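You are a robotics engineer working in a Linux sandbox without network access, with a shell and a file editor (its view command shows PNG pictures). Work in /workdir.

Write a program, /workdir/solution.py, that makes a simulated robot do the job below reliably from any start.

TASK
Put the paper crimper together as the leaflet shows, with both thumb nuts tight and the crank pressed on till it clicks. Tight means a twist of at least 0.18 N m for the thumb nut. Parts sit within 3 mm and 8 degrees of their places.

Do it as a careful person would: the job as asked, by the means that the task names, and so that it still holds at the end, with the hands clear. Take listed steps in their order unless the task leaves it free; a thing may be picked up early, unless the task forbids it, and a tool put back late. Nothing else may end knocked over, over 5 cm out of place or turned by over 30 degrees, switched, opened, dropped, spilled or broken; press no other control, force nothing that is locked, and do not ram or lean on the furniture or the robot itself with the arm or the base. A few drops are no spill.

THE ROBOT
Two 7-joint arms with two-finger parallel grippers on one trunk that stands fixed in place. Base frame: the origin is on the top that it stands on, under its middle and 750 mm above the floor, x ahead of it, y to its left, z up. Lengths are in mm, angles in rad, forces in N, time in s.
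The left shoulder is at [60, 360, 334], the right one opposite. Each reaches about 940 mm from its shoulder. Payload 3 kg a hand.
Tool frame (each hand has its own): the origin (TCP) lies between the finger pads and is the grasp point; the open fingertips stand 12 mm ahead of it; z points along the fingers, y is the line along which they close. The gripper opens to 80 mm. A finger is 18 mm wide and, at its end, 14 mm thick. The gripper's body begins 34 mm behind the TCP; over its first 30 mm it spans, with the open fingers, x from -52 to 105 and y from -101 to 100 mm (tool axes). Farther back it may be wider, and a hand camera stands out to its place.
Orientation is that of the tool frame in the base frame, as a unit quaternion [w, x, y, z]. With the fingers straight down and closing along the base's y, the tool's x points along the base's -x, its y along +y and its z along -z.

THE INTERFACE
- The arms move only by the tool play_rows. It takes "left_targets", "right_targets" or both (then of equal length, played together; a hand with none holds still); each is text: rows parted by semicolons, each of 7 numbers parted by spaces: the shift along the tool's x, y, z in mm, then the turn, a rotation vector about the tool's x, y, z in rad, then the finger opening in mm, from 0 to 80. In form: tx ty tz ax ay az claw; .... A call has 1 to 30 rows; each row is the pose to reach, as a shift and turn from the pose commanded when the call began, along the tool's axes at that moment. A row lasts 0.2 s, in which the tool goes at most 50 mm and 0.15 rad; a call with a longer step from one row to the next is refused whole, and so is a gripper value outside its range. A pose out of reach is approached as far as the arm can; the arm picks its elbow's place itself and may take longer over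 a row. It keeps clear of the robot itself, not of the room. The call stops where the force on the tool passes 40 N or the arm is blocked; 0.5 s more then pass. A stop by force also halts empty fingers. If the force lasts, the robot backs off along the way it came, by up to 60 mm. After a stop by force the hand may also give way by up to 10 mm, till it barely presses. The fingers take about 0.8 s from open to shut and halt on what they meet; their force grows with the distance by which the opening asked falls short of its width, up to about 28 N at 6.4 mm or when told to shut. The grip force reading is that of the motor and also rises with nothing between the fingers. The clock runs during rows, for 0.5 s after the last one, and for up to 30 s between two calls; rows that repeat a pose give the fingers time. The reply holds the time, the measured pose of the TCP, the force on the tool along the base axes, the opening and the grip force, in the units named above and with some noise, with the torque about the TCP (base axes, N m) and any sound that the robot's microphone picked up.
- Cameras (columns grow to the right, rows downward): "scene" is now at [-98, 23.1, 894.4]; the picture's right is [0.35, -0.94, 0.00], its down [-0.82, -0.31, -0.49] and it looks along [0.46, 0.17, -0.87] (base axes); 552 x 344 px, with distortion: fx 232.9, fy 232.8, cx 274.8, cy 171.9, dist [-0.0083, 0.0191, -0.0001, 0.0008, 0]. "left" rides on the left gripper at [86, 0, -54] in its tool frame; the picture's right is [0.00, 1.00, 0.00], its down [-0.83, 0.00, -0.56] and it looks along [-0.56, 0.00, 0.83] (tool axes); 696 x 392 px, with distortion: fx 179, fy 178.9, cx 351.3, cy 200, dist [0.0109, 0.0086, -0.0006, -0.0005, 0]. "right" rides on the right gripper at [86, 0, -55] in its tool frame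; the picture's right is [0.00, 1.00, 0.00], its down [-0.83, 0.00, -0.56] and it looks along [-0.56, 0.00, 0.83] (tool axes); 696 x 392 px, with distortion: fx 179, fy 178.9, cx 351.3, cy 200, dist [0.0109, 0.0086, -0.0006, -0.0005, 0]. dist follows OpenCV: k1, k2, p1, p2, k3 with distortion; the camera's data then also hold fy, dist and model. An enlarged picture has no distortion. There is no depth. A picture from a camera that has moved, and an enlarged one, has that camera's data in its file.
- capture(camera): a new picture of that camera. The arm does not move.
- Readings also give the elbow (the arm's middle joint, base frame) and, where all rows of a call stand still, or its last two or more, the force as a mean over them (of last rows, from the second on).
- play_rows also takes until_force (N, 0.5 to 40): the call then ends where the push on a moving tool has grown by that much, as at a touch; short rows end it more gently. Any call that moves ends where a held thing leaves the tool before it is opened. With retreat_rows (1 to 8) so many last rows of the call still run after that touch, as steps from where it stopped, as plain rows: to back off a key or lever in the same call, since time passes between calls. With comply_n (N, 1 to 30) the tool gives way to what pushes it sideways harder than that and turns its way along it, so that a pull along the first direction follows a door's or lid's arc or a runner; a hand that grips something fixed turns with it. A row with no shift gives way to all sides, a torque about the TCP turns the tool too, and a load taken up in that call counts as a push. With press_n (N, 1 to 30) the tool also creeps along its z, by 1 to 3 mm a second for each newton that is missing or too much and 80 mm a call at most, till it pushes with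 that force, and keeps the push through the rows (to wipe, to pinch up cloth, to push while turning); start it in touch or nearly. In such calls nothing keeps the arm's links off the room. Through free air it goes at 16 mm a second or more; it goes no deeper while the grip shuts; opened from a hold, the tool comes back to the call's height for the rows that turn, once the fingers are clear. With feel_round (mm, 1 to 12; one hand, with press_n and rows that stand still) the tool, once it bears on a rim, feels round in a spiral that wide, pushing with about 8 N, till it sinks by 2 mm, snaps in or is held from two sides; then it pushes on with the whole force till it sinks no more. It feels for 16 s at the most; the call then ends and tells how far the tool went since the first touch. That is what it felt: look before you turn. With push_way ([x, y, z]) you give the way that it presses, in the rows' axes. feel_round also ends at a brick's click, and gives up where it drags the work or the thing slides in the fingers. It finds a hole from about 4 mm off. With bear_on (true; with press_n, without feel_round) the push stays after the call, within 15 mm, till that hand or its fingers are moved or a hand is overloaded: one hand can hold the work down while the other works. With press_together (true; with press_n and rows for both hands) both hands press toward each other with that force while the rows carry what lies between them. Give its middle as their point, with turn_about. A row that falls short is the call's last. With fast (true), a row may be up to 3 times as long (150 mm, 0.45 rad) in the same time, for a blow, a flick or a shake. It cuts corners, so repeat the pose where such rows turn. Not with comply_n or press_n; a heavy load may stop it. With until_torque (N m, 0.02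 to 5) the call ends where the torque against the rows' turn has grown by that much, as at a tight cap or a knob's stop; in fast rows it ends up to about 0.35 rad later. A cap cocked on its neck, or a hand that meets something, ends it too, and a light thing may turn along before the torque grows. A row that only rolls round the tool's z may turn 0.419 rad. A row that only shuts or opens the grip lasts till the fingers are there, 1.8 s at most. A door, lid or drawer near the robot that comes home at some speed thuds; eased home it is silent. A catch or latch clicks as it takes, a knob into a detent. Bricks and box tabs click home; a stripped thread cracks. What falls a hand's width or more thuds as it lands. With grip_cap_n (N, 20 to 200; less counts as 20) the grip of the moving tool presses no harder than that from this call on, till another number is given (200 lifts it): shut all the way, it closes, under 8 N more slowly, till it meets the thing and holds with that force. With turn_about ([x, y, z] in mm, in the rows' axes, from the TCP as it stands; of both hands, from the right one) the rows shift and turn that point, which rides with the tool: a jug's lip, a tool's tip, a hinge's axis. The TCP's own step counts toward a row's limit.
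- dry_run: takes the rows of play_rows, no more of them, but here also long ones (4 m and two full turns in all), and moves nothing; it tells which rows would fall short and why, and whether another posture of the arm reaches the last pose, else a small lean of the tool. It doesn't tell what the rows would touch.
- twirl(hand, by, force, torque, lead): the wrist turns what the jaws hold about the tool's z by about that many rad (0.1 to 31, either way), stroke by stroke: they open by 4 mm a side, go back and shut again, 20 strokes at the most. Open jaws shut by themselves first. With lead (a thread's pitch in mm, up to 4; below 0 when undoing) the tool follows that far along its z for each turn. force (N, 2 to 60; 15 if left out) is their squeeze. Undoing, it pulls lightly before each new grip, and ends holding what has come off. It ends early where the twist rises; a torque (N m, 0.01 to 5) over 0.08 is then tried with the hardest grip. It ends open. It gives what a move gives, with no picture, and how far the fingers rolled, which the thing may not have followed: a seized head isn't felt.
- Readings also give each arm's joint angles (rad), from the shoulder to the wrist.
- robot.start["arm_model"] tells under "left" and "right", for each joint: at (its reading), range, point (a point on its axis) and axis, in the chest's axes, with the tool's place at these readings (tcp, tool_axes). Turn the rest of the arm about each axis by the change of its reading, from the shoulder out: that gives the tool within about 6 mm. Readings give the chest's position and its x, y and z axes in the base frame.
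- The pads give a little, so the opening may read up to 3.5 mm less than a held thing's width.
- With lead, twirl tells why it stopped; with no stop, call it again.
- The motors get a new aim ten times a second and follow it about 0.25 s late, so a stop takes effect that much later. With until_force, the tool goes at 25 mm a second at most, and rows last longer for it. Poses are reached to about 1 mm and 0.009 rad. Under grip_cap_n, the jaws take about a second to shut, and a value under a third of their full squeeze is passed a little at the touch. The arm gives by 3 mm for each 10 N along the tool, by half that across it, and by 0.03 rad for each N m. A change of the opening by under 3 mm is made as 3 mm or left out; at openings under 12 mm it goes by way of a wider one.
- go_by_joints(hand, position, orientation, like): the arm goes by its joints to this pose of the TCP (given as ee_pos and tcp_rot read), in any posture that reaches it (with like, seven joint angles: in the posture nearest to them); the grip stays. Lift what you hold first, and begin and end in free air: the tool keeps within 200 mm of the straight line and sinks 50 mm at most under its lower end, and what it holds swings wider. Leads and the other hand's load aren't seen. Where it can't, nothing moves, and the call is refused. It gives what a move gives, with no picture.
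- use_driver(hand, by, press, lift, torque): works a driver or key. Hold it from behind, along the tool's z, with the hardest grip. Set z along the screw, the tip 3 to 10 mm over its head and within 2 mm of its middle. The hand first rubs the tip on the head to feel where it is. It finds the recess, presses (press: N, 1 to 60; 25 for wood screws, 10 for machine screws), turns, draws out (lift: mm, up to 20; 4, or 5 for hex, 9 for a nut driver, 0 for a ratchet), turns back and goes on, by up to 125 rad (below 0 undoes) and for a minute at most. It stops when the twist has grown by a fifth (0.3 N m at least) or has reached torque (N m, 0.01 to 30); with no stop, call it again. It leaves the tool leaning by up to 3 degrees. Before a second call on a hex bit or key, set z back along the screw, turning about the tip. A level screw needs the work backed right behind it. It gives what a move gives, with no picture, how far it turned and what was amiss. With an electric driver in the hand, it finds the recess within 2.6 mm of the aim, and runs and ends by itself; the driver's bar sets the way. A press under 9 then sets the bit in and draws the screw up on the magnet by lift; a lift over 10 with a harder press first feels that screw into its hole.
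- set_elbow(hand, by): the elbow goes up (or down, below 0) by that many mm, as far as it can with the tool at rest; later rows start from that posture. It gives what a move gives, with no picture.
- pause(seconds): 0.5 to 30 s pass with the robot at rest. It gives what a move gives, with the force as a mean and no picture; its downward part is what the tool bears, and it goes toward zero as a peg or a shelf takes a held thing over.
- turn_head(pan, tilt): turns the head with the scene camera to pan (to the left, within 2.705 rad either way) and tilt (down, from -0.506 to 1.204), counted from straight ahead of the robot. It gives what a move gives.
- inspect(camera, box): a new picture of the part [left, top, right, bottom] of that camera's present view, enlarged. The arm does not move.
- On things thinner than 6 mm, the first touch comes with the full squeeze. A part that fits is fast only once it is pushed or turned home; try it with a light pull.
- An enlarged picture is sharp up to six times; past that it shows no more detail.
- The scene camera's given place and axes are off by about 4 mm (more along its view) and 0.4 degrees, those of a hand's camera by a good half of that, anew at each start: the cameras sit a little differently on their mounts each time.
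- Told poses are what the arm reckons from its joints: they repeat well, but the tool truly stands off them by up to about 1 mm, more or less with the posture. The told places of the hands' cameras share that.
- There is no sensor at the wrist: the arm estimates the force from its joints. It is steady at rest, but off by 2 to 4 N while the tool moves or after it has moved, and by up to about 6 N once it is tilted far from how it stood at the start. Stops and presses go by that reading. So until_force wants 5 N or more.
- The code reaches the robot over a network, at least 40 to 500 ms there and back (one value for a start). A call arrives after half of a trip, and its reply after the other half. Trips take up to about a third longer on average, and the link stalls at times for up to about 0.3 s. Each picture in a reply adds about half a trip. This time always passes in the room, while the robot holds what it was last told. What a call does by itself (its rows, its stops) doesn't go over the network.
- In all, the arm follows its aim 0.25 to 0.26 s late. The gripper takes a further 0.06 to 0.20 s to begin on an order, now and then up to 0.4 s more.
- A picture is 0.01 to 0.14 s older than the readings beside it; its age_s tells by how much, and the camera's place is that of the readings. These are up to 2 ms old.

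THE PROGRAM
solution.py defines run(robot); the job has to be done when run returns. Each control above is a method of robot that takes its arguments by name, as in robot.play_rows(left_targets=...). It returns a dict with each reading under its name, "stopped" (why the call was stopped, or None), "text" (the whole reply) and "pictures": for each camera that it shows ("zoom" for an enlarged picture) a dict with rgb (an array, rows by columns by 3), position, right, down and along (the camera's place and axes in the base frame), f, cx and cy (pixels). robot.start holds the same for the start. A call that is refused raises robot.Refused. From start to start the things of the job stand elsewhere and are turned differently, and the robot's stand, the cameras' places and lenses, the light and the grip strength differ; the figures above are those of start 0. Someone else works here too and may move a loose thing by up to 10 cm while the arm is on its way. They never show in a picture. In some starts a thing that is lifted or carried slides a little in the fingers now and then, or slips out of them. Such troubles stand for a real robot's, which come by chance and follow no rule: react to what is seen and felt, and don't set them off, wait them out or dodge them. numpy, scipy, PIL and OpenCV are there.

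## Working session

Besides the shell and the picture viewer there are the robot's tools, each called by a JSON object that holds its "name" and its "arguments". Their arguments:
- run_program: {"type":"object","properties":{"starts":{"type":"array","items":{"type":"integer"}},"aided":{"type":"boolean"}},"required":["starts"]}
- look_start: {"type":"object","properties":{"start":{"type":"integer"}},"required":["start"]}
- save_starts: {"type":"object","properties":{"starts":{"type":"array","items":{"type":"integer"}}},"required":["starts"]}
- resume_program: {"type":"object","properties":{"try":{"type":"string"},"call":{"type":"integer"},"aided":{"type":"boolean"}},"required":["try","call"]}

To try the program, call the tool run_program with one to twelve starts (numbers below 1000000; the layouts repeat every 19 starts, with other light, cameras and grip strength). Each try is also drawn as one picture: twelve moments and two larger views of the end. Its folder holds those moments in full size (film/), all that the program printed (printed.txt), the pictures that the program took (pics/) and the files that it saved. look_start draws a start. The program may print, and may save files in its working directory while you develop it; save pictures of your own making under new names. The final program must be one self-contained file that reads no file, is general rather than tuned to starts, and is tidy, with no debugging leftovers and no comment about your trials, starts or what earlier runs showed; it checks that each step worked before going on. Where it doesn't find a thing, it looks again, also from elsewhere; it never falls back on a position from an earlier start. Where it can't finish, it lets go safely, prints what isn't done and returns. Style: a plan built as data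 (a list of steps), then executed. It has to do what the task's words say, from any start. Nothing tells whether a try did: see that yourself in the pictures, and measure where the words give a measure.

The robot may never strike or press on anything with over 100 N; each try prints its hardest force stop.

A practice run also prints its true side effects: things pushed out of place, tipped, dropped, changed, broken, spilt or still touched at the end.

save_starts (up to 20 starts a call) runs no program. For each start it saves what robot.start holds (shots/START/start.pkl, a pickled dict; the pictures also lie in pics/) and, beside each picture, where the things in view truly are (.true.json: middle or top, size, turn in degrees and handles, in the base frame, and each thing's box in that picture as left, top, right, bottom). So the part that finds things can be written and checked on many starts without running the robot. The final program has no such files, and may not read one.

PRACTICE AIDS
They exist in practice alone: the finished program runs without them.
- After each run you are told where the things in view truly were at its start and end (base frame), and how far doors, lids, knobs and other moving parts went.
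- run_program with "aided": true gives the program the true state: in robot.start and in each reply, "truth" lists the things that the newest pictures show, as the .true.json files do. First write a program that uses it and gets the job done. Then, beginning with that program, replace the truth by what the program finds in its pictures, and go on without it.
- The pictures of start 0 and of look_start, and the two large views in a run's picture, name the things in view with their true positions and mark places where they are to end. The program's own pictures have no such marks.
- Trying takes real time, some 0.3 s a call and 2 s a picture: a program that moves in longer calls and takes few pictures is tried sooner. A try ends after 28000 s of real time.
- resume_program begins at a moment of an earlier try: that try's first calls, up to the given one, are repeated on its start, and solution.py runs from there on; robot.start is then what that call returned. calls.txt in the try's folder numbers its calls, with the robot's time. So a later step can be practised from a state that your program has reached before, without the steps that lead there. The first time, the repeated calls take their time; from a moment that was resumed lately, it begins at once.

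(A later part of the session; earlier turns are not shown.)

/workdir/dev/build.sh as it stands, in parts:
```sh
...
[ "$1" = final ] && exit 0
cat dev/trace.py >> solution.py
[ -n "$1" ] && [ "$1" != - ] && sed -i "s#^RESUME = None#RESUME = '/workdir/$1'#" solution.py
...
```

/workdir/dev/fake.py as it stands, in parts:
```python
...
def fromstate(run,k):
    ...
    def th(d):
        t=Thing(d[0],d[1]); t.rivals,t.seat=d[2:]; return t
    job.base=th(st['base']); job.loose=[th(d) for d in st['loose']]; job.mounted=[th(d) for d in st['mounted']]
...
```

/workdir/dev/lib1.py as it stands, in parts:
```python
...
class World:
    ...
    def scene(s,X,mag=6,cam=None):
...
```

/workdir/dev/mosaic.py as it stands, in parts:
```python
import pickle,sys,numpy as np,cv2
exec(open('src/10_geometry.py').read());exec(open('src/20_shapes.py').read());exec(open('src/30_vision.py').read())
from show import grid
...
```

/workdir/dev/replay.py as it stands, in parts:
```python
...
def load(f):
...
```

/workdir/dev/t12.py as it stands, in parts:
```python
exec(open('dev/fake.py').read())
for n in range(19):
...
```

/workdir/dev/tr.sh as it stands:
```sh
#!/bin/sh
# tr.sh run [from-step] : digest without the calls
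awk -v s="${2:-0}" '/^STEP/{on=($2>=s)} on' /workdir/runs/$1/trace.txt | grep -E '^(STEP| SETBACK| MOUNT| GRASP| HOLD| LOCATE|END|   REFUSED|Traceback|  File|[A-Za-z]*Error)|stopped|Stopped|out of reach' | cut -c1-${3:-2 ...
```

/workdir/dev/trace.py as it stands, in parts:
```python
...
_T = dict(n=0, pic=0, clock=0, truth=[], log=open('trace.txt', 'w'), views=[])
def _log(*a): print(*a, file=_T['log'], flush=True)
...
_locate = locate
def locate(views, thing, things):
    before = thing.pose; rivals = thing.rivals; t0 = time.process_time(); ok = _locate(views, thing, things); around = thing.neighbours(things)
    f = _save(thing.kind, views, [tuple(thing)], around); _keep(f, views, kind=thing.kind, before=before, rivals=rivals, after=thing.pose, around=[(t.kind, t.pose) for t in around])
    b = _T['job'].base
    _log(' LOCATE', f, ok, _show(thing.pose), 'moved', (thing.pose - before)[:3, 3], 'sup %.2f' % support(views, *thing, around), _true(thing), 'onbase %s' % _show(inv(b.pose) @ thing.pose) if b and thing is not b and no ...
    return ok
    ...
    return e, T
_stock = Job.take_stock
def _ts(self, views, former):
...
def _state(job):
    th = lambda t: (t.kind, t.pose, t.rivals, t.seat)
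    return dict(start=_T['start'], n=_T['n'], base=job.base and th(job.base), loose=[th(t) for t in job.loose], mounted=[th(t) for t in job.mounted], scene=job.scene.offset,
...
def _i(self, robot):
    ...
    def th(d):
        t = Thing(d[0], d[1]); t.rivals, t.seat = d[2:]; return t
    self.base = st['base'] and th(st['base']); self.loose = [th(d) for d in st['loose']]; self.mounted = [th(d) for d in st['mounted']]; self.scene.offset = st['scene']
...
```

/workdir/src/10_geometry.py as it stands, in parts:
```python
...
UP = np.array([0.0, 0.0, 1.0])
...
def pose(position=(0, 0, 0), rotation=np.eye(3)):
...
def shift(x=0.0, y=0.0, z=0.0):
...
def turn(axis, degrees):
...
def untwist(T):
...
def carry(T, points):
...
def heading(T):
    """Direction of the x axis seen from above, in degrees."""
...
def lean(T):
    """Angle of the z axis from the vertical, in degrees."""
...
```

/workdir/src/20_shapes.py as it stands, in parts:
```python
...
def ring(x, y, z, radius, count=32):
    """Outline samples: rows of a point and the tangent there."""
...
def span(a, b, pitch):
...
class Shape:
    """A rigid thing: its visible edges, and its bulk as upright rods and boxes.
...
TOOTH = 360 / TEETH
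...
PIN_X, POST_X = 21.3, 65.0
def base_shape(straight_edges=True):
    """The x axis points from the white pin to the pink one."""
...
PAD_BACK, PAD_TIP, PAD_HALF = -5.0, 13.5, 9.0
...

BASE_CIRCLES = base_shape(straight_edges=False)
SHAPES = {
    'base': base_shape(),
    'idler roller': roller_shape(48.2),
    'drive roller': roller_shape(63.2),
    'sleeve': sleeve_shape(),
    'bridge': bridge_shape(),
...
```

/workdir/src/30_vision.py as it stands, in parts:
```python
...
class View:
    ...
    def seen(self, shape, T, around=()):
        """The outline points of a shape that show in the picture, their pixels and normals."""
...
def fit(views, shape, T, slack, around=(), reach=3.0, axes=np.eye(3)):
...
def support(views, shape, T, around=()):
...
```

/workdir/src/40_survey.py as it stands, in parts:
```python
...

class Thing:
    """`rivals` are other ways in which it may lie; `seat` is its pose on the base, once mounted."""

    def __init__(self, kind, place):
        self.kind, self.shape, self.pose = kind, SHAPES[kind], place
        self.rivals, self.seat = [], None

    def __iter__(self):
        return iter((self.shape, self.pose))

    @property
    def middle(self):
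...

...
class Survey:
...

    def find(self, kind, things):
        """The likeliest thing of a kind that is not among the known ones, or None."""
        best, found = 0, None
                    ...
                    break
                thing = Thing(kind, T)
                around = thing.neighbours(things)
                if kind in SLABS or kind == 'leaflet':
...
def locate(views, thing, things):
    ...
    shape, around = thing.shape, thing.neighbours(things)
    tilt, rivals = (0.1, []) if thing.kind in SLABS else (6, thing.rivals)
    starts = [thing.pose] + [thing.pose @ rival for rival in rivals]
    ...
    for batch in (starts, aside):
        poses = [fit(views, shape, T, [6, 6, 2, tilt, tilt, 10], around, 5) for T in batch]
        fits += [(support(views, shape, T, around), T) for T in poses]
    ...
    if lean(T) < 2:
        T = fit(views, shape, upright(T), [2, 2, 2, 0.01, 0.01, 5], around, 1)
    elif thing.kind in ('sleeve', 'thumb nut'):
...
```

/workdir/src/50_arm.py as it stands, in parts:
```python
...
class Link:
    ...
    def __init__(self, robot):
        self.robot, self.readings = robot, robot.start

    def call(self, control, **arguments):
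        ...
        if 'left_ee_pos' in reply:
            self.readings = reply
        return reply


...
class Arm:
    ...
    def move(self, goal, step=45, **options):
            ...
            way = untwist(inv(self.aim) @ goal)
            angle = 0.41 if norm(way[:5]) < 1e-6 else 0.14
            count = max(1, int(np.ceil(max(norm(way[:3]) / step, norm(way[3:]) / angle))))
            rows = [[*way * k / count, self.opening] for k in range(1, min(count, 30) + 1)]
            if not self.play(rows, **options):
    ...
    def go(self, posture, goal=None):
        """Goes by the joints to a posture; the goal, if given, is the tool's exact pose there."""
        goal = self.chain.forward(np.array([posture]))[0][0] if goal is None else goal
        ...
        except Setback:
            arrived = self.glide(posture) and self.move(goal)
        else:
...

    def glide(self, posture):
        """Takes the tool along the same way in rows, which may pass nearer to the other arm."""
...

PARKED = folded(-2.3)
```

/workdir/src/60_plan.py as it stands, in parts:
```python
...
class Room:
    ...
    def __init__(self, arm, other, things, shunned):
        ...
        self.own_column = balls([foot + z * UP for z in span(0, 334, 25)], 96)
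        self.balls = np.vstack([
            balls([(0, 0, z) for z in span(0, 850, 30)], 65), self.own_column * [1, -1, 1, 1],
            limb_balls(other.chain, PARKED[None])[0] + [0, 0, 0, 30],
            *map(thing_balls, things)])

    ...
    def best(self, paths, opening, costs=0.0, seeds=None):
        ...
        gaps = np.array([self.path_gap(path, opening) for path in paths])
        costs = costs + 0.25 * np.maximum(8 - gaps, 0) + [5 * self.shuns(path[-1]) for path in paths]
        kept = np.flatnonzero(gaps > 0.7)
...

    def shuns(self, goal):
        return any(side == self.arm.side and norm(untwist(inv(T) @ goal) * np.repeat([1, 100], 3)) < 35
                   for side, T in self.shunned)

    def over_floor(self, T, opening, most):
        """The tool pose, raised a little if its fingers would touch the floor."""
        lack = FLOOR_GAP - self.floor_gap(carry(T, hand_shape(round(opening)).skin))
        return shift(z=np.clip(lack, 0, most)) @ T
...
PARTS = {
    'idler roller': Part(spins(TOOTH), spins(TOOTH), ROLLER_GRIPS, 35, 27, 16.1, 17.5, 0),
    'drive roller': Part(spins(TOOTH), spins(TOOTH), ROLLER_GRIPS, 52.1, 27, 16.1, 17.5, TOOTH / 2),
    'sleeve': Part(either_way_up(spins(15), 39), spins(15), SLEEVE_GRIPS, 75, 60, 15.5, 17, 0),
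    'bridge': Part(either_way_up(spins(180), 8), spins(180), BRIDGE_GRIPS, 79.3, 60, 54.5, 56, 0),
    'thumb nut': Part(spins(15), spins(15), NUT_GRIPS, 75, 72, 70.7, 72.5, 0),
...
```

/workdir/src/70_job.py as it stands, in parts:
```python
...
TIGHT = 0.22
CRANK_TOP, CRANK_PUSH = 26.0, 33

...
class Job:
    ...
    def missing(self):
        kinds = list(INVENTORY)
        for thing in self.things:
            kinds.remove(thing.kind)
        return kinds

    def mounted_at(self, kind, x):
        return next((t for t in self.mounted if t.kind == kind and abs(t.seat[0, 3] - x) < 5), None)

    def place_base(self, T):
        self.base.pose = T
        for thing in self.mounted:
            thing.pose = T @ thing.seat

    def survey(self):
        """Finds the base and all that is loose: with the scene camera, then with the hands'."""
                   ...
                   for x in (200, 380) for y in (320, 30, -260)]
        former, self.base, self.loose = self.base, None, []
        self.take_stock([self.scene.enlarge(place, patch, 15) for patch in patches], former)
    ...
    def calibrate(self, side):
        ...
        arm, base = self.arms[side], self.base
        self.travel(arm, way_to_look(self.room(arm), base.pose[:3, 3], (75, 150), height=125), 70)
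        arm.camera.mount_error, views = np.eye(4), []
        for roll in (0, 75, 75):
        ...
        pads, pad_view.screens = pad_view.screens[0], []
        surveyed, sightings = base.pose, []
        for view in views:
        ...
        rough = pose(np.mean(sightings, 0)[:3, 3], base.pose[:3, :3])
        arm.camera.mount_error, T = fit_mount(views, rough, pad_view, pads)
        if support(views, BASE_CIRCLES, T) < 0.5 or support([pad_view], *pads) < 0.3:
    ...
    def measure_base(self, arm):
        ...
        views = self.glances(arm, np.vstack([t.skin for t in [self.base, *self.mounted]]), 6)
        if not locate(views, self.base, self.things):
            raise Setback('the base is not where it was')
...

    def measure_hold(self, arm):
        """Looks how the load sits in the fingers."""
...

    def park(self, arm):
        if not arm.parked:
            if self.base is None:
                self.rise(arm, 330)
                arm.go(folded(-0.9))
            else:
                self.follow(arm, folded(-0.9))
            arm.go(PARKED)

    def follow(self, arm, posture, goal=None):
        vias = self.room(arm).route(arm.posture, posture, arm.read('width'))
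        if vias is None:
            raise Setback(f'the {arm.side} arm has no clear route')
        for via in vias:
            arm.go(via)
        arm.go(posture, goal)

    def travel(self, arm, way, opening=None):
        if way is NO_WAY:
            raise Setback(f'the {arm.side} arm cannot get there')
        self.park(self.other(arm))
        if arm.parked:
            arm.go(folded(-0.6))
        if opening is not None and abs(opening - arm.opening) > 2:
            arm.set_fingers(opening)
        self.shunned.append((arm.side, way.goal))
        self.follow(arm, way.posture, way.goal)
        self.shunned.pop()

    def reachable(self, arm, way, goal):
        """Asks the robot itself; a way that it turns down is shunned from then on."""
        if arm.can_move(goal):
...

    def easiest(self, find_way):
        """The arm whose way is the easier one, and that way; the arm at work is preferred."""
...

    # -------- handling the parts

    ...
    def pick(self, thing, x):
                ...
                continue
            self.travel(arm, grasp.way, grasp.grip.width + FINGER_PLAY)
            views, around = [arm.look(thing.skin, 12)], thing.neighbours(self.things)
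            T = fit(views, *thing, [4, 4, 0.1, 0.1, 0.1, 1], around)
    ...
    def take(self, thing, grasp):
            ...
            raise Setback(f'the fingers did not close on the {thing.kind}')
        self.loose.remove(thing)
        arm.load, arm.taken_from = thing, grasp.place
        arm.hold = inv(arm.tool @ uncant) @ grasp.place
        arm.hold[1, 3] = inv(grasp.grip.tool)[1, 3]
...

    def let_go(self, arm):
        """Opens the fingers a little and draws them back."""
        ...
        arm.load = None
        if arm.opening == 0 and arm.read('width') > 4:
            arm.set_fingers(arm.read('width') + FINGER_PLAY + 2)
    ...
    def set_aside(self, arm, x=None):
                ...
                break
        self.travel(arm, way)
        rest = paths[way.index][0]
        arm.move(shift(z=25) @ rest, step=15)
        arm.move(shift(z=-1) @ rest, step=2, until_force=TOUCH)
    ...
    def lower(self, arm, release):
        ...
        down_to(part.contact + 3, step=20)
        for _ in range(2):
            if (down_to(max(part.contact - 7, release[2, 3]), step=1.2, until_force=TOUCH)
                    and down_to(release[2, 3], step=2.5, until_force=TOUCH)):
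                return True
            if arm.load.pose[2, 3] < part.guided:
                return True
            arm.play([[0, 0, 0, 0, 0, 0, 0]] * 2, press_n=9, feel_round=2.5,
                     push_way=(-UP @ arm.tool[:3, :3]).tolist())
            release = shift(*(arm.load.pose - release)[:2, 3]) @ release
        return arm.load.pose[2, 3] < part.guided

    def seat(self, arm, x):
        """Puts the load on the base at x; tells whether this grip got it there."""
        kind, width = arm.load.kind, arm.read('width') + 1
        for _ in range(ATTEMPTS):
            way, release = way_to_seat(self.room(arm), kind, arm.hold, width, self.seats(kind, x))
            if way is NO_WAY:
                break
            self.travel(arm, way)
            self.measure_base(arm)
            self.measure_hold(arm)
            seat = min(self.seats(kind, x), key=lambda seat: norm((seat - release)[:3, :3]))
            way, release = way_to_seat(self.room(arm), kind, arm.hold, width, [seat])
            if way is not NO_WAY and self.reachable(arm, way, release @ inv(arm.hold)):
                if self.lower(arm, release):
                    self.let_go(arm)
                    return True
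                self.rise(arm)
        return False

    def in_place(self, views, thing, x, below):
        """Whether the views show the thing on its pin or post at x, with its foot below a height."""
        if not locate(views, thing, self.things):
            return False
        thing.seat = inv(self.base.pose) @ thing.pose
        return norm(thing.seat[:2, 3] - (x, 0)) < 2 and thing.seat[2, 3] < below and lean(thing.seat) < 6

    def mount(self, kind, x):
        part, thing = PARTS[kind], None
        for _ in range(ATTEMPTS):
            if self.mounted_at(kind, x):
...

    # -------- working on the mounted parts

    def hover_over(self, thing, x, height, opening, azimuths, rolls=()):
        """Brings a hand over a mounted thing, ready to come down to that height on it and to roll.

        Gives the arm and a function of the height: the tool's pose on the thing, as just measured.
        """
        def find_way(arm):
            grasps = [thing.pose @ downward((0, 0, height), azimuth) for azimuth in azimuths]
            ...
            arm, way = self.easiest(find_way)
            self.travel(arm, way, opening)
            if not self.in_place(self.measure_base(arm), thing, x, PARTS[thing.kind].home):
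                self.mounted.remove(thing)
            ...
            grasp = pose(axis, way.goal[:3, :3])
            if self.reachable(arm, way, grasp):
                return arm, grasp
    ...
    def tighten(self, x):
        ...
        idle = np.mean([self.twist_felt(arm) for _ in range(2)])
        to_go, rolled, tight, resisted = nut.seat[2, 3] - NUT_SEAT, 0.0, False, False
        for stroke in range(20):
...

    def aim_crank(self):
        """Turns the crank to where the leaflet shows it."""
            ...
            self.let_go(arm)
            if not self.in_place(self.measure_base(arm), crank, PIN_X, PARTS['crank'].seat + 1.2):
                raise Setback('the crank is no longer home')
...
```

```bash
cd /workdir; python3 - <<'EOF'
def sub(p,old,new,count=1):
    s=open(p).read(); assert old in s,(p,old); open(p,'w').write(s.replace(old,new,count))
def between(p,a,b,new):
    s=open(p).read(); i=s.index(a); j=s.index(b,i) if b else len(s); open(p,'w').write(s[:i]+new+s[j:])

p='src/20_shapes.py'
sub(p,"BASE_CIRCLES = base_shape(straight_edges=False)\n","""BASE_CIRCLES = base_shape(straight_edges=False)
TIP = Shape([ring(0, 0, 0, 2.9)], [(0, 0, 4, -10, -1)], smooth=[(0, 0, 4, -10, -1)])
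""")
open(p,'a').write('''

class Assembly:
    """The shape of the base with the parts on it. Parts that may turn only hide the others."""

    def __init__(self, parts):
        base = SHAPES['base']
        self.middle, self.radius, self.skin = base.middle, base.radius, base.skin
        self.members = [(base, np.eye(4), True)] + [
            (part.shape, part.seat, part.kind in ('sleeve', 'bridge', 'thumb nut')) for part in parts]

    def outline(self, eye):
        outlines = [(shape.outline(carry(inv(T), eye)), T) for shape, T, shows in self.members if shows]
        return np.vstack([np.c_[carry(T, rows[:, :3]), rows[:, 3:] @ T[:3, :3].T]
                          for rows, T in outlines])

    def hides(self, eye, points, grow):
        return np.any([shape.hides(carry(inv(T), eye), carry(inv(T), points), grow)
                       for shape, T, _ in self.members], 0)
''')

p='src/40_survey.py'
between(p,'class Thing:','    def __iter__','''class Thing:
    """`rivals` are other ways in which it may lie, as changes to its pose.

    A part on the base has its pose there in `seat`, and is `placed` once seen to be right.
    """

    def __init__(self, kind, place, shape=None):
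        self.kind, self.shape, self.pose = kind, shape or SHAPES[kind], place
        self.rivals, self.seat, self.placed = [], None, False

''')
sub(p,'''    def find(self, kind, things):
        """The likeliest thing of a kind that is not among the known ones, or None."""''','''    def find(self, kind, things, like=None):
        """The likeliest thing of a kind that is not among the known ones, or None.

        One that is `like` a thing seen before has that one's shape and points roughly its way.
        """''')
sub(p,'''                thing = Thing(kind, T)
''','''                if like and T[:, 0] @ like.pose[:, 0] < 0:
                    T = T @ turn('z', 180)
                thing = Thing(kind, T, like and like.shape)
''')
between(p,'    tilt, rivals = (0.1','    aside = ','''    lift, tilt, rivals = (0.1, 0.03, []) if thing.kind in SLABS else (2, 6, thing.rivals)
    starts = [thing.pose] + [thing.pose @ rival for rival in rivals]
''')
sub(p,"[6, 6, 2, tilt, tilt, 10]","[6, 6, lift, tilt, tilt, 10]")
sub(p,"[2, 2, 2, 0.01, 0.01, 5]","[2, 2, lift, 0.01, 0.01, 5]")

p='src/50_arm.py'
sub(p,'''            angle = 0.41 if norm(way[:5]) < 1e-6 else 0.14
            count = max(1, int(np.ceil(max(norm(way[:3]) / step, norm(way[3:]) / angle))))
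''','''            if abs(way[5]) > 0.3 and norm(way[:3]) < 1 and norm(way[3:5]) < 0.01:
                return self.roll(way[5], **options)
            count = max(1, int(np.ceil(max(norm(way[:3]) / step, norm(way[3:]) / 0.14))))
''')
sub(p,"PARKED = folded(-2.3)","PARKED = np.array([-2.55, -0.2, 0, 2.15, 0, 1.6, 0])")
sub(p,'''        """Goes by the joints to a posture; the goal, if given, is the tool's exact pose there."""''',
'''        """Goes by the joints to a posture, and tells whether it got there.

        The goal, if given, is the tool's exact pose in that posture.
        """''')
between(p,"            arrived = self.glide(posture)","    def glide(",'''            return self.glide(posture) and self.move(goal)
        if not self.settle(reply, goal):
            raise Setback(f'the {self.side} arm was stopped on its way')
        return True

''')
sub(p,'''        self.robot, self.readings = robot, robot.start
''','''        self.robot, self.readings, self.sounds = robot, robot.start, []
''')
sub(p,'''            self.readings = reply
''','''            self.readings = reply
        self.sounds += [text for text in reply['text'].splitlines() if text.startswith('heard')]
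''')

p='src/60_plan.py'
sub(p,'''        self.balls = np.vstack([
            balls([(0, 0, z) for z in span(0, 850, 30)], 65), self.own_column * [1, -1, 1, 1],
''','''        self.balls = np.vstack([
            balls([(0, 0, z) for z in span(0, 850, 30)], 65), self.own_column * [1, -1, 1, 1],
            balls([other.chain.points[0] * [1, 1, 0] + z * UP for z in span(320, 620, 50)], 106),
''')
between(p,"    def shuns(self","    def over_floor",'''    def shuns(self, goal):
        """How much a goal is like one that the arm has failed to reach."""
        misses = [inv(T) @ goal for side, T in self.shunned if side == self.arm.side]
        return sum(5 if norm(untwist(miss)[3:]) < 0.35 else 1.5 for miss in misses
                   if norm(carry(miss, [0, 0, -200]) + [0, 0, 200]) < 35)

''')
sub(p,"[5 * self.shuns(path[-1]) for path in paths]","[self.shuns(path[-1]) for path in paths]")
sub(p,"16.1, 17.5, 0)","16.1, 18.3, 0)"); sub(p,"16.1, 17.5, TOOTH","16.1, 18.3, TOOTH"); sub(p,"15.5, 17, 0)","15.5, 17.7, 0)"); sub(p,"54.5, 56, 0)","54.5, 56.5, 0)")

p='src/70_job.py'
between(p,"    def mounted_at(","    def place_base",'''    def mounted_at(self, kind, x):
        return next((t for t in self.mounted if t.kind == kind and abs(t.seat[0, 3] - x) < 20), None)

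    def assembly(self):
        """The base, flat on the table, with all that is on it."""
        return Thing('base', upright(shift(z=-self.base.pose[2, 3]) @ self.base.pose),
                     Assembly(self.mounted))

''')
between(p,"        former, self.base, self.loose = ","        for thing in self.things:\n            survey.cover",'''        former = self.base and self.assembly()
        self.base, self.loose = None, []
        try:
            self.take_stock([self.scene.enlarge(place, patch, 15) for patch in patches], former)
            for arm, y in zip(self.arms.values(), (-40, 40)):
                if self.missing():
                    self.travel(arm, way_to_look(self.room(arm), (260, y, 0), (), height=290))
                    self.take_stock([arm.look(patch, 15) for patch in patches], former)
            if self.base is None:
                raise Setback('the base is not to be seen')
        finally:
            self.base = self.base or former and Thing('base', former.pose)

    def take_stock(self, views, former):
        survey = Survey(views)
        if self.base is None:
            found = survey.find('base', [], like=former)
            if found is None:
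                return
            self.base = Thing('base', found.pose)
            way = 1 if former else survey.pinker_end(found.pose)
            self.place_base(found.pose @ turn('z', 0 if way > 0 else 180))
''')
between(p,"        surveyed, sightings = ","        arm.camera.mount_error, T = fit_mount",'''        surveyed = base.pose
        tries = [(view, Thing('base', shift(z=z) @ surveyed)) for view in views for z in (-4, 0, 4)]
        sightings = [seen.pose for view, seen in tries if locate([view], seen, [])]
        if not sightings:
            raise Setback('the base is not where it was seen')
        rough = pose(np.median(sightings, 0)[:3, 3], sightings[0][:3, :3])
''')
between(p,"        if not locate(views, self.base, self.things):","    def measure_hold",'''        whole = self.assembly()
        if not locate(views, whole, self.loose):
            raise Setback('the base is not where it was')
        self.place_base(whole.pose)
        return views

    def tip_offset(self, views, x, top):
        """How far the tip of the post or shaft at x stands from where the base's pose puts it."""
        expected = self.base.pose @ shift(x, 0, top)
        T = fit(views, TIP, expected, [1, 1, 0.5, 0.01, 0.01, 0.01], reach=1.5)
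        return (T - expected)[:2, 3] * (support(views, TIP, T) > 0.5)

    def hover_near(self, thing, arms):
        """Brings the handiest of the arms over a thing, with its fingers out of the view."""
        for _ in range(ATTEMPTS):
            arm, way = self.easiest(lambda arm: way_to_look(self.room(arm), thing.middle, ()), arms)
            if self.travel(arm, way, 70):
                return arm
        raise Setback(f'no hand gets near the {thing.kind}')

    def examine(self, arm, thing):
        """Measures a thing, and the loose ones that lie next to it, from close by."""
        self.hover_near(thing, [arm])
        near = [t for t in thing.neighbours(self.loose, gap=25) if t.kind not in SLABS]
        views = self.glances(arm, np.vstack([t.skin for t in [thing, *near]]), 20)
        if not locate(views, thing, self.things):
            raise Setback(f'the {thing.kind} is not where it was seen')
        for other in near:
            locate(views, other, self.things)

''')
between(p,"    def park(self, arm):","    def reachable(",'''    def park(self, arm):
        if arm.parked:
            return
        if self.base is None:
            self.rise(arm, 330)
            aside = arm.go(folded(-0.9))
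        else:
            aside = self.follow(arm, folded(-0.9))
        if not (aside and arm.go(PARKED)):
            raise Setback(f'the {arm.side} arm cannot be parked')

    def follow(self, arm, posture, goal=None):
        vias = self.room(arm).route(arm.posture, posture, arm.read('width'))
        return vias is not None and all(map(arm.go, vias)) and arm.go(posture, goal)

    def travel(self, arm, way, opening=None):
        """Takes the arm to where a way is entered; a way that it cannot get to is shunned."""
        if way is NO_WAY:
            raise Setback(f'the {arm.side} arm finds no way')
        self.park(self.other(arm))
        if arm.parked:
            arm.go(folded(-0.6))
        if opening is not None and abs(opening - arm.opening) > 2:
            arm.set_fingers(opening)
        self.shunned.append((arm.side, way.goal))
        arrived = self.follow(arm, way.posture, way.goal)
        if arrived:
            self.shunned.pop()
        return arrived

''')
between(p,"    def easiest(","    # -------- handling the parts",'''    def easiest(self, find_way, arms=None):
        """The arm whose way is the easier one, and that way; the arm at work is preferred."""
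        ways = [(arm, find_way(arm)) for arm in arms or self.arms.values()]
        return min(ways, key=lambda entry: entry[1].cost + CHANGE_OF_ARM * entry[0].parked)

''')
sub(p,'''        self.travel(arm, way_to_look(self.room(arm), base.pose[:3, 3], (75, 150), height=125), 70)
''','''        way = way_to_look(self.room(arm), base.pose[:3, 3], (75, 150), height=125)
        if not self.travel(arm, way, 70):
            raise Setback(f'the {side} arm does not get to the base')
''')
sub(p,'''            self.travel(arm, grasp.way, grasp.grip.width + FINGER_PLAY)
''','''            if not self.travel(arm, grasp.way, grasp.grip.width + FINGER_PLAY):
                continue
''')
sub(p,'''        self.loose.remove(thing)
        arm.load, arm.taken_from = thing, grasp.place
''','''        (self.loose if thing.seat is None else self.mounted).remove(thing)
        arm.load, arm.taken_from, thing.seat = thing, grasp.place, None
''')
between(p,"    def let_go(self, arm):","        if arm.opening == 0",'''    def let_go(self, arm, seat=None):
        """Opens the fingers a little and draws them back; the load may drop onto a seat."""
        thing, arm.load = arm.load, None
        if thing and seat is not None:
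            thing.rivals, thing.seat, thing.placed = [inv(seat) @ thing.pose], inv(self.base.pose) @ seat, False
            self.mounted.append(thing)
            thing.pose = seat
        elif thing:
            self.loose.append(thing)
''')
sub(p,'''        self.travel(arm, way)
        rest = paths[way.index][0]
''','''        if not self.travel(arm, way):
            raise Setback(f'the {thing.kind} cannot be put down')
        rest = paths[way.index][0]
''')
between(p,"        for _ in range(2):\n            if (down_to(","    # -------- working on the mounted parts",'''        for _ in range(2):
            entry = max(part.contact - 7, release[2, 3])
            free = arm.load.pose[2, 3] < entry + 1.2 or down_to(entry, step=1.2, until_force=TOUCH)
            if free and down_to(release[2, 3], step=2.5, until_force=TOUCH):
                return True
            if arm.load.pose[2, 3] < part.guided:
                return True
            arm.play([[0, 0, 0, 0, 0, 0, 0]] * 2, press_n=9, push_way=(-UP @ arm.tool[:3, :3]).tolist(),
                     feel_round=1 if arm.load.pose[2, 3] < part.contact - 4 else 2.5)
            if arm.load.pose[2, 3] < part.guided:
                return True
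            release = shift(*(arm.load.pose - release)[:2, 3]) @ release
        return False

    def seat(self, arm, x):
        """Puts the load on the base at x; tells whether this grip got it there."""
        kind, width = arm.load.kind, arm.read('width') + 1
        for _ in range(ATTEMPTS):
            way, release = way_to_seat(self.room(arm), kind, arm.hold, width, self.seats(kind, x))
            if way is NO_WAY:
                break
            if not self.travel(arm, way):
                continue
            views = self.measure_base(arm)
            self.measure_hold(arm)
            seat = min(self.seats(kind, x), key=lambda seat: norm((seat - release)[:3, :3]))
            off = self.tip_offset(views, x, PARTS[kind].contact) if self.mounted_at('bridge', 0) else (0, 0)
            way, release = way_to_seat(self.room(arm), kind, arm.hold, width, [shift(*off) @ seat])
            if way is not NO_WAY and self.reachable(arm, way, release @ inv(arm.hold)):
                if self.lower(arm, release):
                    self.let_go(arm, seat)
                    return True
                self.rise(arm)
        return False

    def in_place(self, arm, thing, x, below=None):
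        """Whether a look shows the thing on its pin or post at x, and its foot below a height."""
        thing.placed = False
        if not locate(self.measure_base(arm), thing, self.things):
            self.mounted.remove(thing)
            raise Setback(f'the {thing.kind} is not on the base')
        seat = thing.seat = inv(self.base.pose) @ thing.pose
        if norm(seat[:2, 3] - (x, 0)) < 2 and lean(seat) < 6 and seat[2, 3] < PARTS[thing.kind].home:
            thing.seat, thing.placed = shift(x, 0, seat[2, 3]) @ turn('z', heading(seat)), True
        return thing.placed and (below is None or seat[2, 3] < below)

    def mount(self, kind, x):
        thing = self.mounted_at(kind, x)
        if thing and (thing.placed or self.in_place(self.hover_near(thing, None), thing, x)):
            return
        thing = thing or min((t for t in self.loose if t.kind == kind), default=None,
                             key=lambda t: lean(t.pose) > 20)
        if thing is None:
            raise Setback(f'no {kind} is to be seen')
        for _ in range(ATTEMPTS):
            grasp = self.pick(thing, x)
            if not (grasp.direct and self.seat(grasp.arm, x)):
                self.set_aside(grasp.arm, x)
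            elif self.in_place(grasp.arm, thing, x):
                return
        raise Setback(f'the {kind} does not go on')

''')
between(p,'''        """Brings a hand over a mounted thing''',"        def find_way",'''        """Brings a hand over a mounted thing, ready to come down to that height on it and to roll.

        Gives the arm and the tool's pose at that height, by a new look.
        """
''')
between(p,"            self.travel(arm, way, opening)\n            if not self.in_place","            if self.reachable(arm, way, grasp)",'''            if not self.travel(arm, way, opening):
                continue
            if not self.in_place(arm, thing, x):
                raise Setback(f'the {thing.kind} is no longer in its place')
            grasp = pose(thing.pose[:3, 3] + height * UP, way.goal[:3, :3])
''')
between(p,"        to_go, rolled, tight, resisted = ","    def aim_crank",'''        to_go, rolled, tight, stops = nut.seat[2, 3] - NUT_SEAT, 0.0, False, 0
        for stroke in range(24):
            self.regrip(arm, grasp, rolled)
            advance = np.clip(to_go, 0, THREAD_PITCH * STROKE / (2 * np.pi))
            if stroke == 0:
                arm.roll(STROKE, advance, press_n=6)
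            elif stops > (to_go > 2):
                tight, stops = self.turn_tight(arm, idle), 0
            else:
                free = arm.roll(STROKE, advance, until_torque=0.25) and to_go > -1
                stops = 0 if free else stops + 1
            if tight:
                break
            rolled = np.radians((heading(grasp) - heading(arm.tool) + 20) % 360 - 20)
            advance = THREAD_PITCH * rolled / (2 * np.pi)
            grasp, to_go = shift(z=-np.clip(to_go, 0, advance)) @ grasp, to_go - advance
        self.let_go(arm)
        nut.rivals = [shift(z=up) for up in (4, 8)]
        nut.seat[2, 3] = NUT_SEAT
        if not self.in_place(arm, nut, x, NUT_SEAT + 1.5) or not tight:
            raise Setback('the thumb nut is not down and tight')

    def turn_tight(self, arm, idle):
        """Turns on in small steps; tells whether the nut is tight.

        It is when it holds a high twist, or a lower one while its knurl wedges the fingers apart.
        """
        twists, narrowest = [0.0, 0.0], arm.read('width')
        for _ in range(12):
            arm.roll(0.12)
            twists.append(self.twist_felt(arm) - idle)
            narrowest = min(narrowest, arm.read('width'))
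            wedged = arm.read('width') > narrowest + 0.5
            if min(twists[-3:]) > 1.5 * TIGHT or wedged and np.mean(twists[-2:]) > TIGHT:
                return True
        return False

    def press_crank(self):
        """Pushes on the hub with the shut fingers till the crank clicks."""
        self.mount('crank', PIN_X)
        crank, seat = self.mounted_at('crank', PIN_X), PARTS['crank'].seat
        arm, touch = self.hover_over(crank, PIN_X, CRANK_TOP + PAD_TIP, 0, (0, 180))
        for push in CRANK_PUSHES:
            if not self.clicked():
                arm.move(shift(z=4) @ touch, step=15)
                arm.move(shift(z=seat - crank.seat[2, 3] - 14) @ touch, step=0.8, until_force=push)
        arm.move(shift(z=45) @ touch, step=15)
        crank.rivals = [shift(z=seat - crank.seat[2, 3])]
        if not self.in_place(arm, crank, PIN_X, seat + 1.5) or not self.clicked():
            raise Setback('the crank has not clicked home')

    def clicked(self):
        return any(word in sound for sound in self.link.sounds for word in ('snap', 'click'))

''')
sub(p,"CRANK_TOP, CRANK_PUSH = 26.0, 33","CRANK_TOP, CRANK_PUSHES = 26.0, (33, 38)")
sub(p,"            if not self.in_place(self.measure_base(arm), crank, PIN_X, PARTS['crank'].seat + 1.2):","            if not self.in_place(arm, crank, PIN_X, PARTS['crank'].seat + 1.5):")
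sub(p,"        self.loose.remove(thing)\n" if False else "        arm.load, arm.taken_from, thing.seat = thing, grasp.place, None\n","        arm.load, arm.taken_from, thing.seat = thing, grasp.place, None\n        self.link.sounds.clear()\n")

p='dev/trace.py'
sub(p,"th = lambda t: (t.kind, t.pose, t.rivals, t.seat)","th = lambda t: (t.kind, t.pose, t.rivals, t.seat, t.placed)")
sub(p,"t.rivals, t.seat = d[2:]; return t","t.rivals, t.seat = d[2:4]; t.placed = d[4] if len(d) > 4 else t.seat is not None; return t")
sub(p,"around=[(t.kind, t.pose) for t in around])","around=[(t.kind, t.pose) for t in around], mounted=[(t.kind, t.seat) for t in _T['job'].mounted])")
sub(p,"if b and thing is not b and","if b and thing.kind != 'base' and")
sub(p,"def locate(views, thing, things):\n","def locate(views, thing, things):\n    if len(views) == 1 and thing.kind == 'base' and not _T['job'].mounted: return _locate(views, thing, things)\n")
sub(p,"_stock = Job.take_stock","""_tip = Job.tip_offset
def _to(self, views, x, top):
    o = _tip(self, views, x, top); _log(' TIP', o); return o
Job.tip_offset = _to
_stock = Job.take_stock""")
sub('dev/fake.py',"t.rivals,t.seat=d[2:]; return t","t.rivals,t.seat=d[2:4]; return t")
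sub('dev/tr.sh',"| MOUNT|","| MOUNT| TIP|")
EOF
cat > dev/t13.py <<'EOF'
exec(open('/workdir/dev/replay.py').read())
NOM={'idler roller':16.1,'drive roller':16.1,'sleeve':15.5,'bridge':54.5}
import re
for run in ('029_start0','029_start1','029_start2'):
    tr=open('runs/%s/trace.txt'%run).read()
    for f in sorted(glob.glob('runs/%s/o*_base.pkl'%run))[-16::2]+sorted(glob.glob('runs/%s/o*_base.pkl'%run))[-1:]:
        d=load(f); vs=d['views']; B=d['before']; mem=[]; rest=[]
        for t in d['around']:
            s=inv(B)@t.pose
            if abs(s[1,3])<6 and abs(s[0,3])<70 and s[2,3]>12:
                x=min((-POST_X,-PIN_X,0,PIN_X,POST_X),key=lambda x:abs(x-s[0,3])); t.seat=shift(x,0,NOM.get(t.kind,s[2,3]))@turn('z',heading(s) if t.kind!='bridge' else 0); mem.append(t)
            else: rest.append(t)
        w=Thing('base',upright(shift(z=-B[2,3])@B),Assembly(mem)); t0=time.time(); ok=locate(vs,w,rest); t0=time.time()-t0
        tips=[]
        for x,top in ((-POST_X,75),(POST_X,75),(PIN_X,79.3)):
            e=w.pose@shift(x,0,top); T=fit(vs,TIP,e,[1,1,.5,.01,.01,.01],reach=1.5); s=support(vs,TIP,T); tips.append(str((T-e)[:3,3].round(1)) if s>.5 else '-')
        m=re.search(f.split('/')[-1][:-4]+r'.*TRUE (\[.*?\]) yaw (\S+)',tr)
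        print(f[9:-9],ok,len(mem),'old',d['after'][:3,3].round(1),'new',w.pose[:3,3].round(1),'%.1f sup %.2f %.1fs'%(heading(w.pose),support(vs,*w,rest),t0),m.group(1)[:-7],*tips)
EOF
python3 dev/t13.py
```

```text
start0/o026 True 3 old [253.3  82.1   0.4] new [253.4  81.8   0. ] -89.3 sup 0.55 0.5s [254.0, 84.0 [ 0.  -0.1  0.2] [-0.1  0.5  0.5] [-0.1 -0.1  0.8]
start0/o031 True 4 old [253.3  84.2   0.2] new [253.7  84.4  -0.1] -89.2 sup 0.54 0.5s [254.0, 84.0 [-0. -0.  0.] [-0.2  0.   0.3] [-0.1 -0.5  0.6]
start0/o036 True 5 old [253.5  83.    0.3] new [253.5  82.8   0.2] -89.4 sup 0.54 0.6s [254.0, 84.0 [-0.1  0.4  0.1] [-0.   0.5  0.2] [0.1 0.2 0.4]
start0/o042 True 6 old [253.6  82.2   0.2] new [253.6  81.8  -0.2] -89.3 sup 0.50 0.6s [254.0, 84.0 - [0.  0.3 0. ] [-0.3  0.2  1. ]
start0/o046 False 6 old [253.1  82.2   0.5] new [254.   82.5   0. ] -89.6 sup 0.29 0.5s [254.0, 84.0 [-1.1 -0.6  0.4] [-0.9 -0.5  0.3] [-0.6 -0.6  0.6]
start0/o051 True 7 old [252.9  83.   -0.2] new [253.1  83.4  -0.2] -89.1 sup 0.56 0.1s [254.0, 83.0 [ 0.1 -0.1  0. ] - [0.3 0.1 0.5]
start0/o055 True 7 old [253.5  81.7   0. ] new [253.5  81.8   0.2] -90.7 sup 0.46 0.7s [254.0, 82.0 [0.1 0.1 0.1] [-0.1  0.6  0.2] [0.1 0.3 0.5]
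start0/o060 True 8 old [254.7  80.4   0.5] new [254.4  80.4   0. ] -91.4 sup 0.52 0.6s [254.0, 82.0 - [-0.2 -0.2  0.2] -
start0/o062 True 8 old [253.3  79.1   1.4] new [253.4  81.2  -0. ] -91.0 sup 0.60 0.1s [254.0, 82.0 [-0.1 -0.   0. ] [0.1 0.2 0.2] -
start1/o043 True 5 old [310.6  43.   -0. ] new [310.5  43.1   0. ] -84.8 sup 0.49 0.5s [311.0, 44.0 [-0.1 -0.5 -0. ] [0.2 0.2 0. ] [ 0.4 -0.5  0.1]
start1/o048 True 5 old [312.3  41.8  -0.2] new [312.3  41.8  -0. ] -84.7 sup 0.50 0.5s [311.0, 43.0 [-0.6 -0.7  0.4] [-0.1  0.1  0. ] [-0.4 -0.3  0.5]
start1/o052 True 6 old [312.4  42.3   0.3] new [312.2  41.5   0.1] -84.4 sup 0.54 0.6s [311.0, 44.0 - [-0.3  0.2 -0. ] [-0.4  0.2  0.6]
start1/o058 True 6 old [312.1  44.2  -0. ] new [311.7  44.   -0. ] -86.0 sup 0.50 0.6s [311.0, 44.0 - [0.  0.6 0.4] -
start1/o062 True 7 old [311.   43.7  -0.1] new [311.7  44.4  -0.1] -86.1 sup 0.57 0.1s [311.0, 43.0 [ 0.1 -0.1  0. ] - [0.3 0.3 0.3]
start1/o067 True 7 old [312.2  41.6   0.6] new [311.8  42.   -0. ] -87.2 sup 0.50 0.6s [311.0, 42.0 - [-0.1 -0.3  0.2] -
start1/o071 True 8 old [311.6  42.7  -0.1] new [311.5  42.3  -0.5] -86.9 sup 0.53 0.7s [311.0, 42.0 - - -
start1/o075 True 8 old [311.5  42.3  -0.2] new [311.5  42.   -0.4] -86.9 sup 0.54 0.6s [311.0, 42.0 [ 0.2 -0.2  0.1] - -
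start1/o077 True 8 old [310.9  42.6   0.1] new [311.7  42.   -0.1] -86.9 sup 0.54 0.6s [311.0, 42.0 [-0.3 -0.1  0.1] [-0.7 -0.6  0.2] -
start2/o029 True 4 old [315.3  39.1   1.5] new [315.3  42.    0.1] -90.3 sup 0.59 0.1s [315.0, 40.0 [-0.2 -0.8  0.4] [ 0.4 -0.3  0.4] [0.2 0.1 0.5]
start2/o035 True 4 old [315.5  41.1   0. ] new [315.5  41.2   0.1] -90.1 sup 0.68 0.1s [315.0, 40.0 [ 0.  -0.1  0. ] [-0.  -0.1 -0. ] [-0.   0.2  0.4]
start2/o040 True 5 old [313.8  38.5   0.2] new [313.7  38.5   0. ] -90.2 sup 0.57 0.1s [313.0, 38.0 [0.2 0.3 0. ] [ 0.1  0.  -0. ] [0.2 0.3 0.4]
start2/o045 True 6 old [313.4  37.6  -0.3] new [312.9  37.9  -0.1] -90.0 sup 0.55 0.1s [313.0, 38.0 - [ 0.2 -0.3 -0.1] [ 0.6 -0.3  0.2]
start2/o049 True 6 old [313.6  39.2  -0.3] new [313.1  39.2  -0. ] -91.1 sup 0.44 0.5s [312.0, 39.0 [ 0.2 -0.3  0. ] [ 0.4  0.1 -0.2] [0.2 0.1 0.3]
start2/o054 True 7 old [312.9  40.4   0.2] new [312.5  40.5  -0.2] -91.2 sup 0.51 0.7s [312.0, 39.0 - - [0.9 0.1 0.1]
start2/o058 True 7 old [312.7  39.3   0.5] new [312.5  39.3   0.1] -91.5 sup 0.44 0.7s [312.0, 38.0 - [-0.   0.5  0.2] [0.2 0.5 0.4]
start2/o063 True 8 old [312.7  38.3   0.3] new [312.6  39.6  -0. ] -91.5 sup 0.47 0.7s [312.0, 38.0 [-0.3  0.1 -0.3] [-0.1  0.1  0.2] -
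start2/o065 True 8 old [312.7  38.3   0.3] new [312.2  39.   -0.3] -91.7 sup 0.54 0.7s [312.0, 38.0 [ 0.3 -0.3  0.2] [0.2 0.2 0. ] -
```

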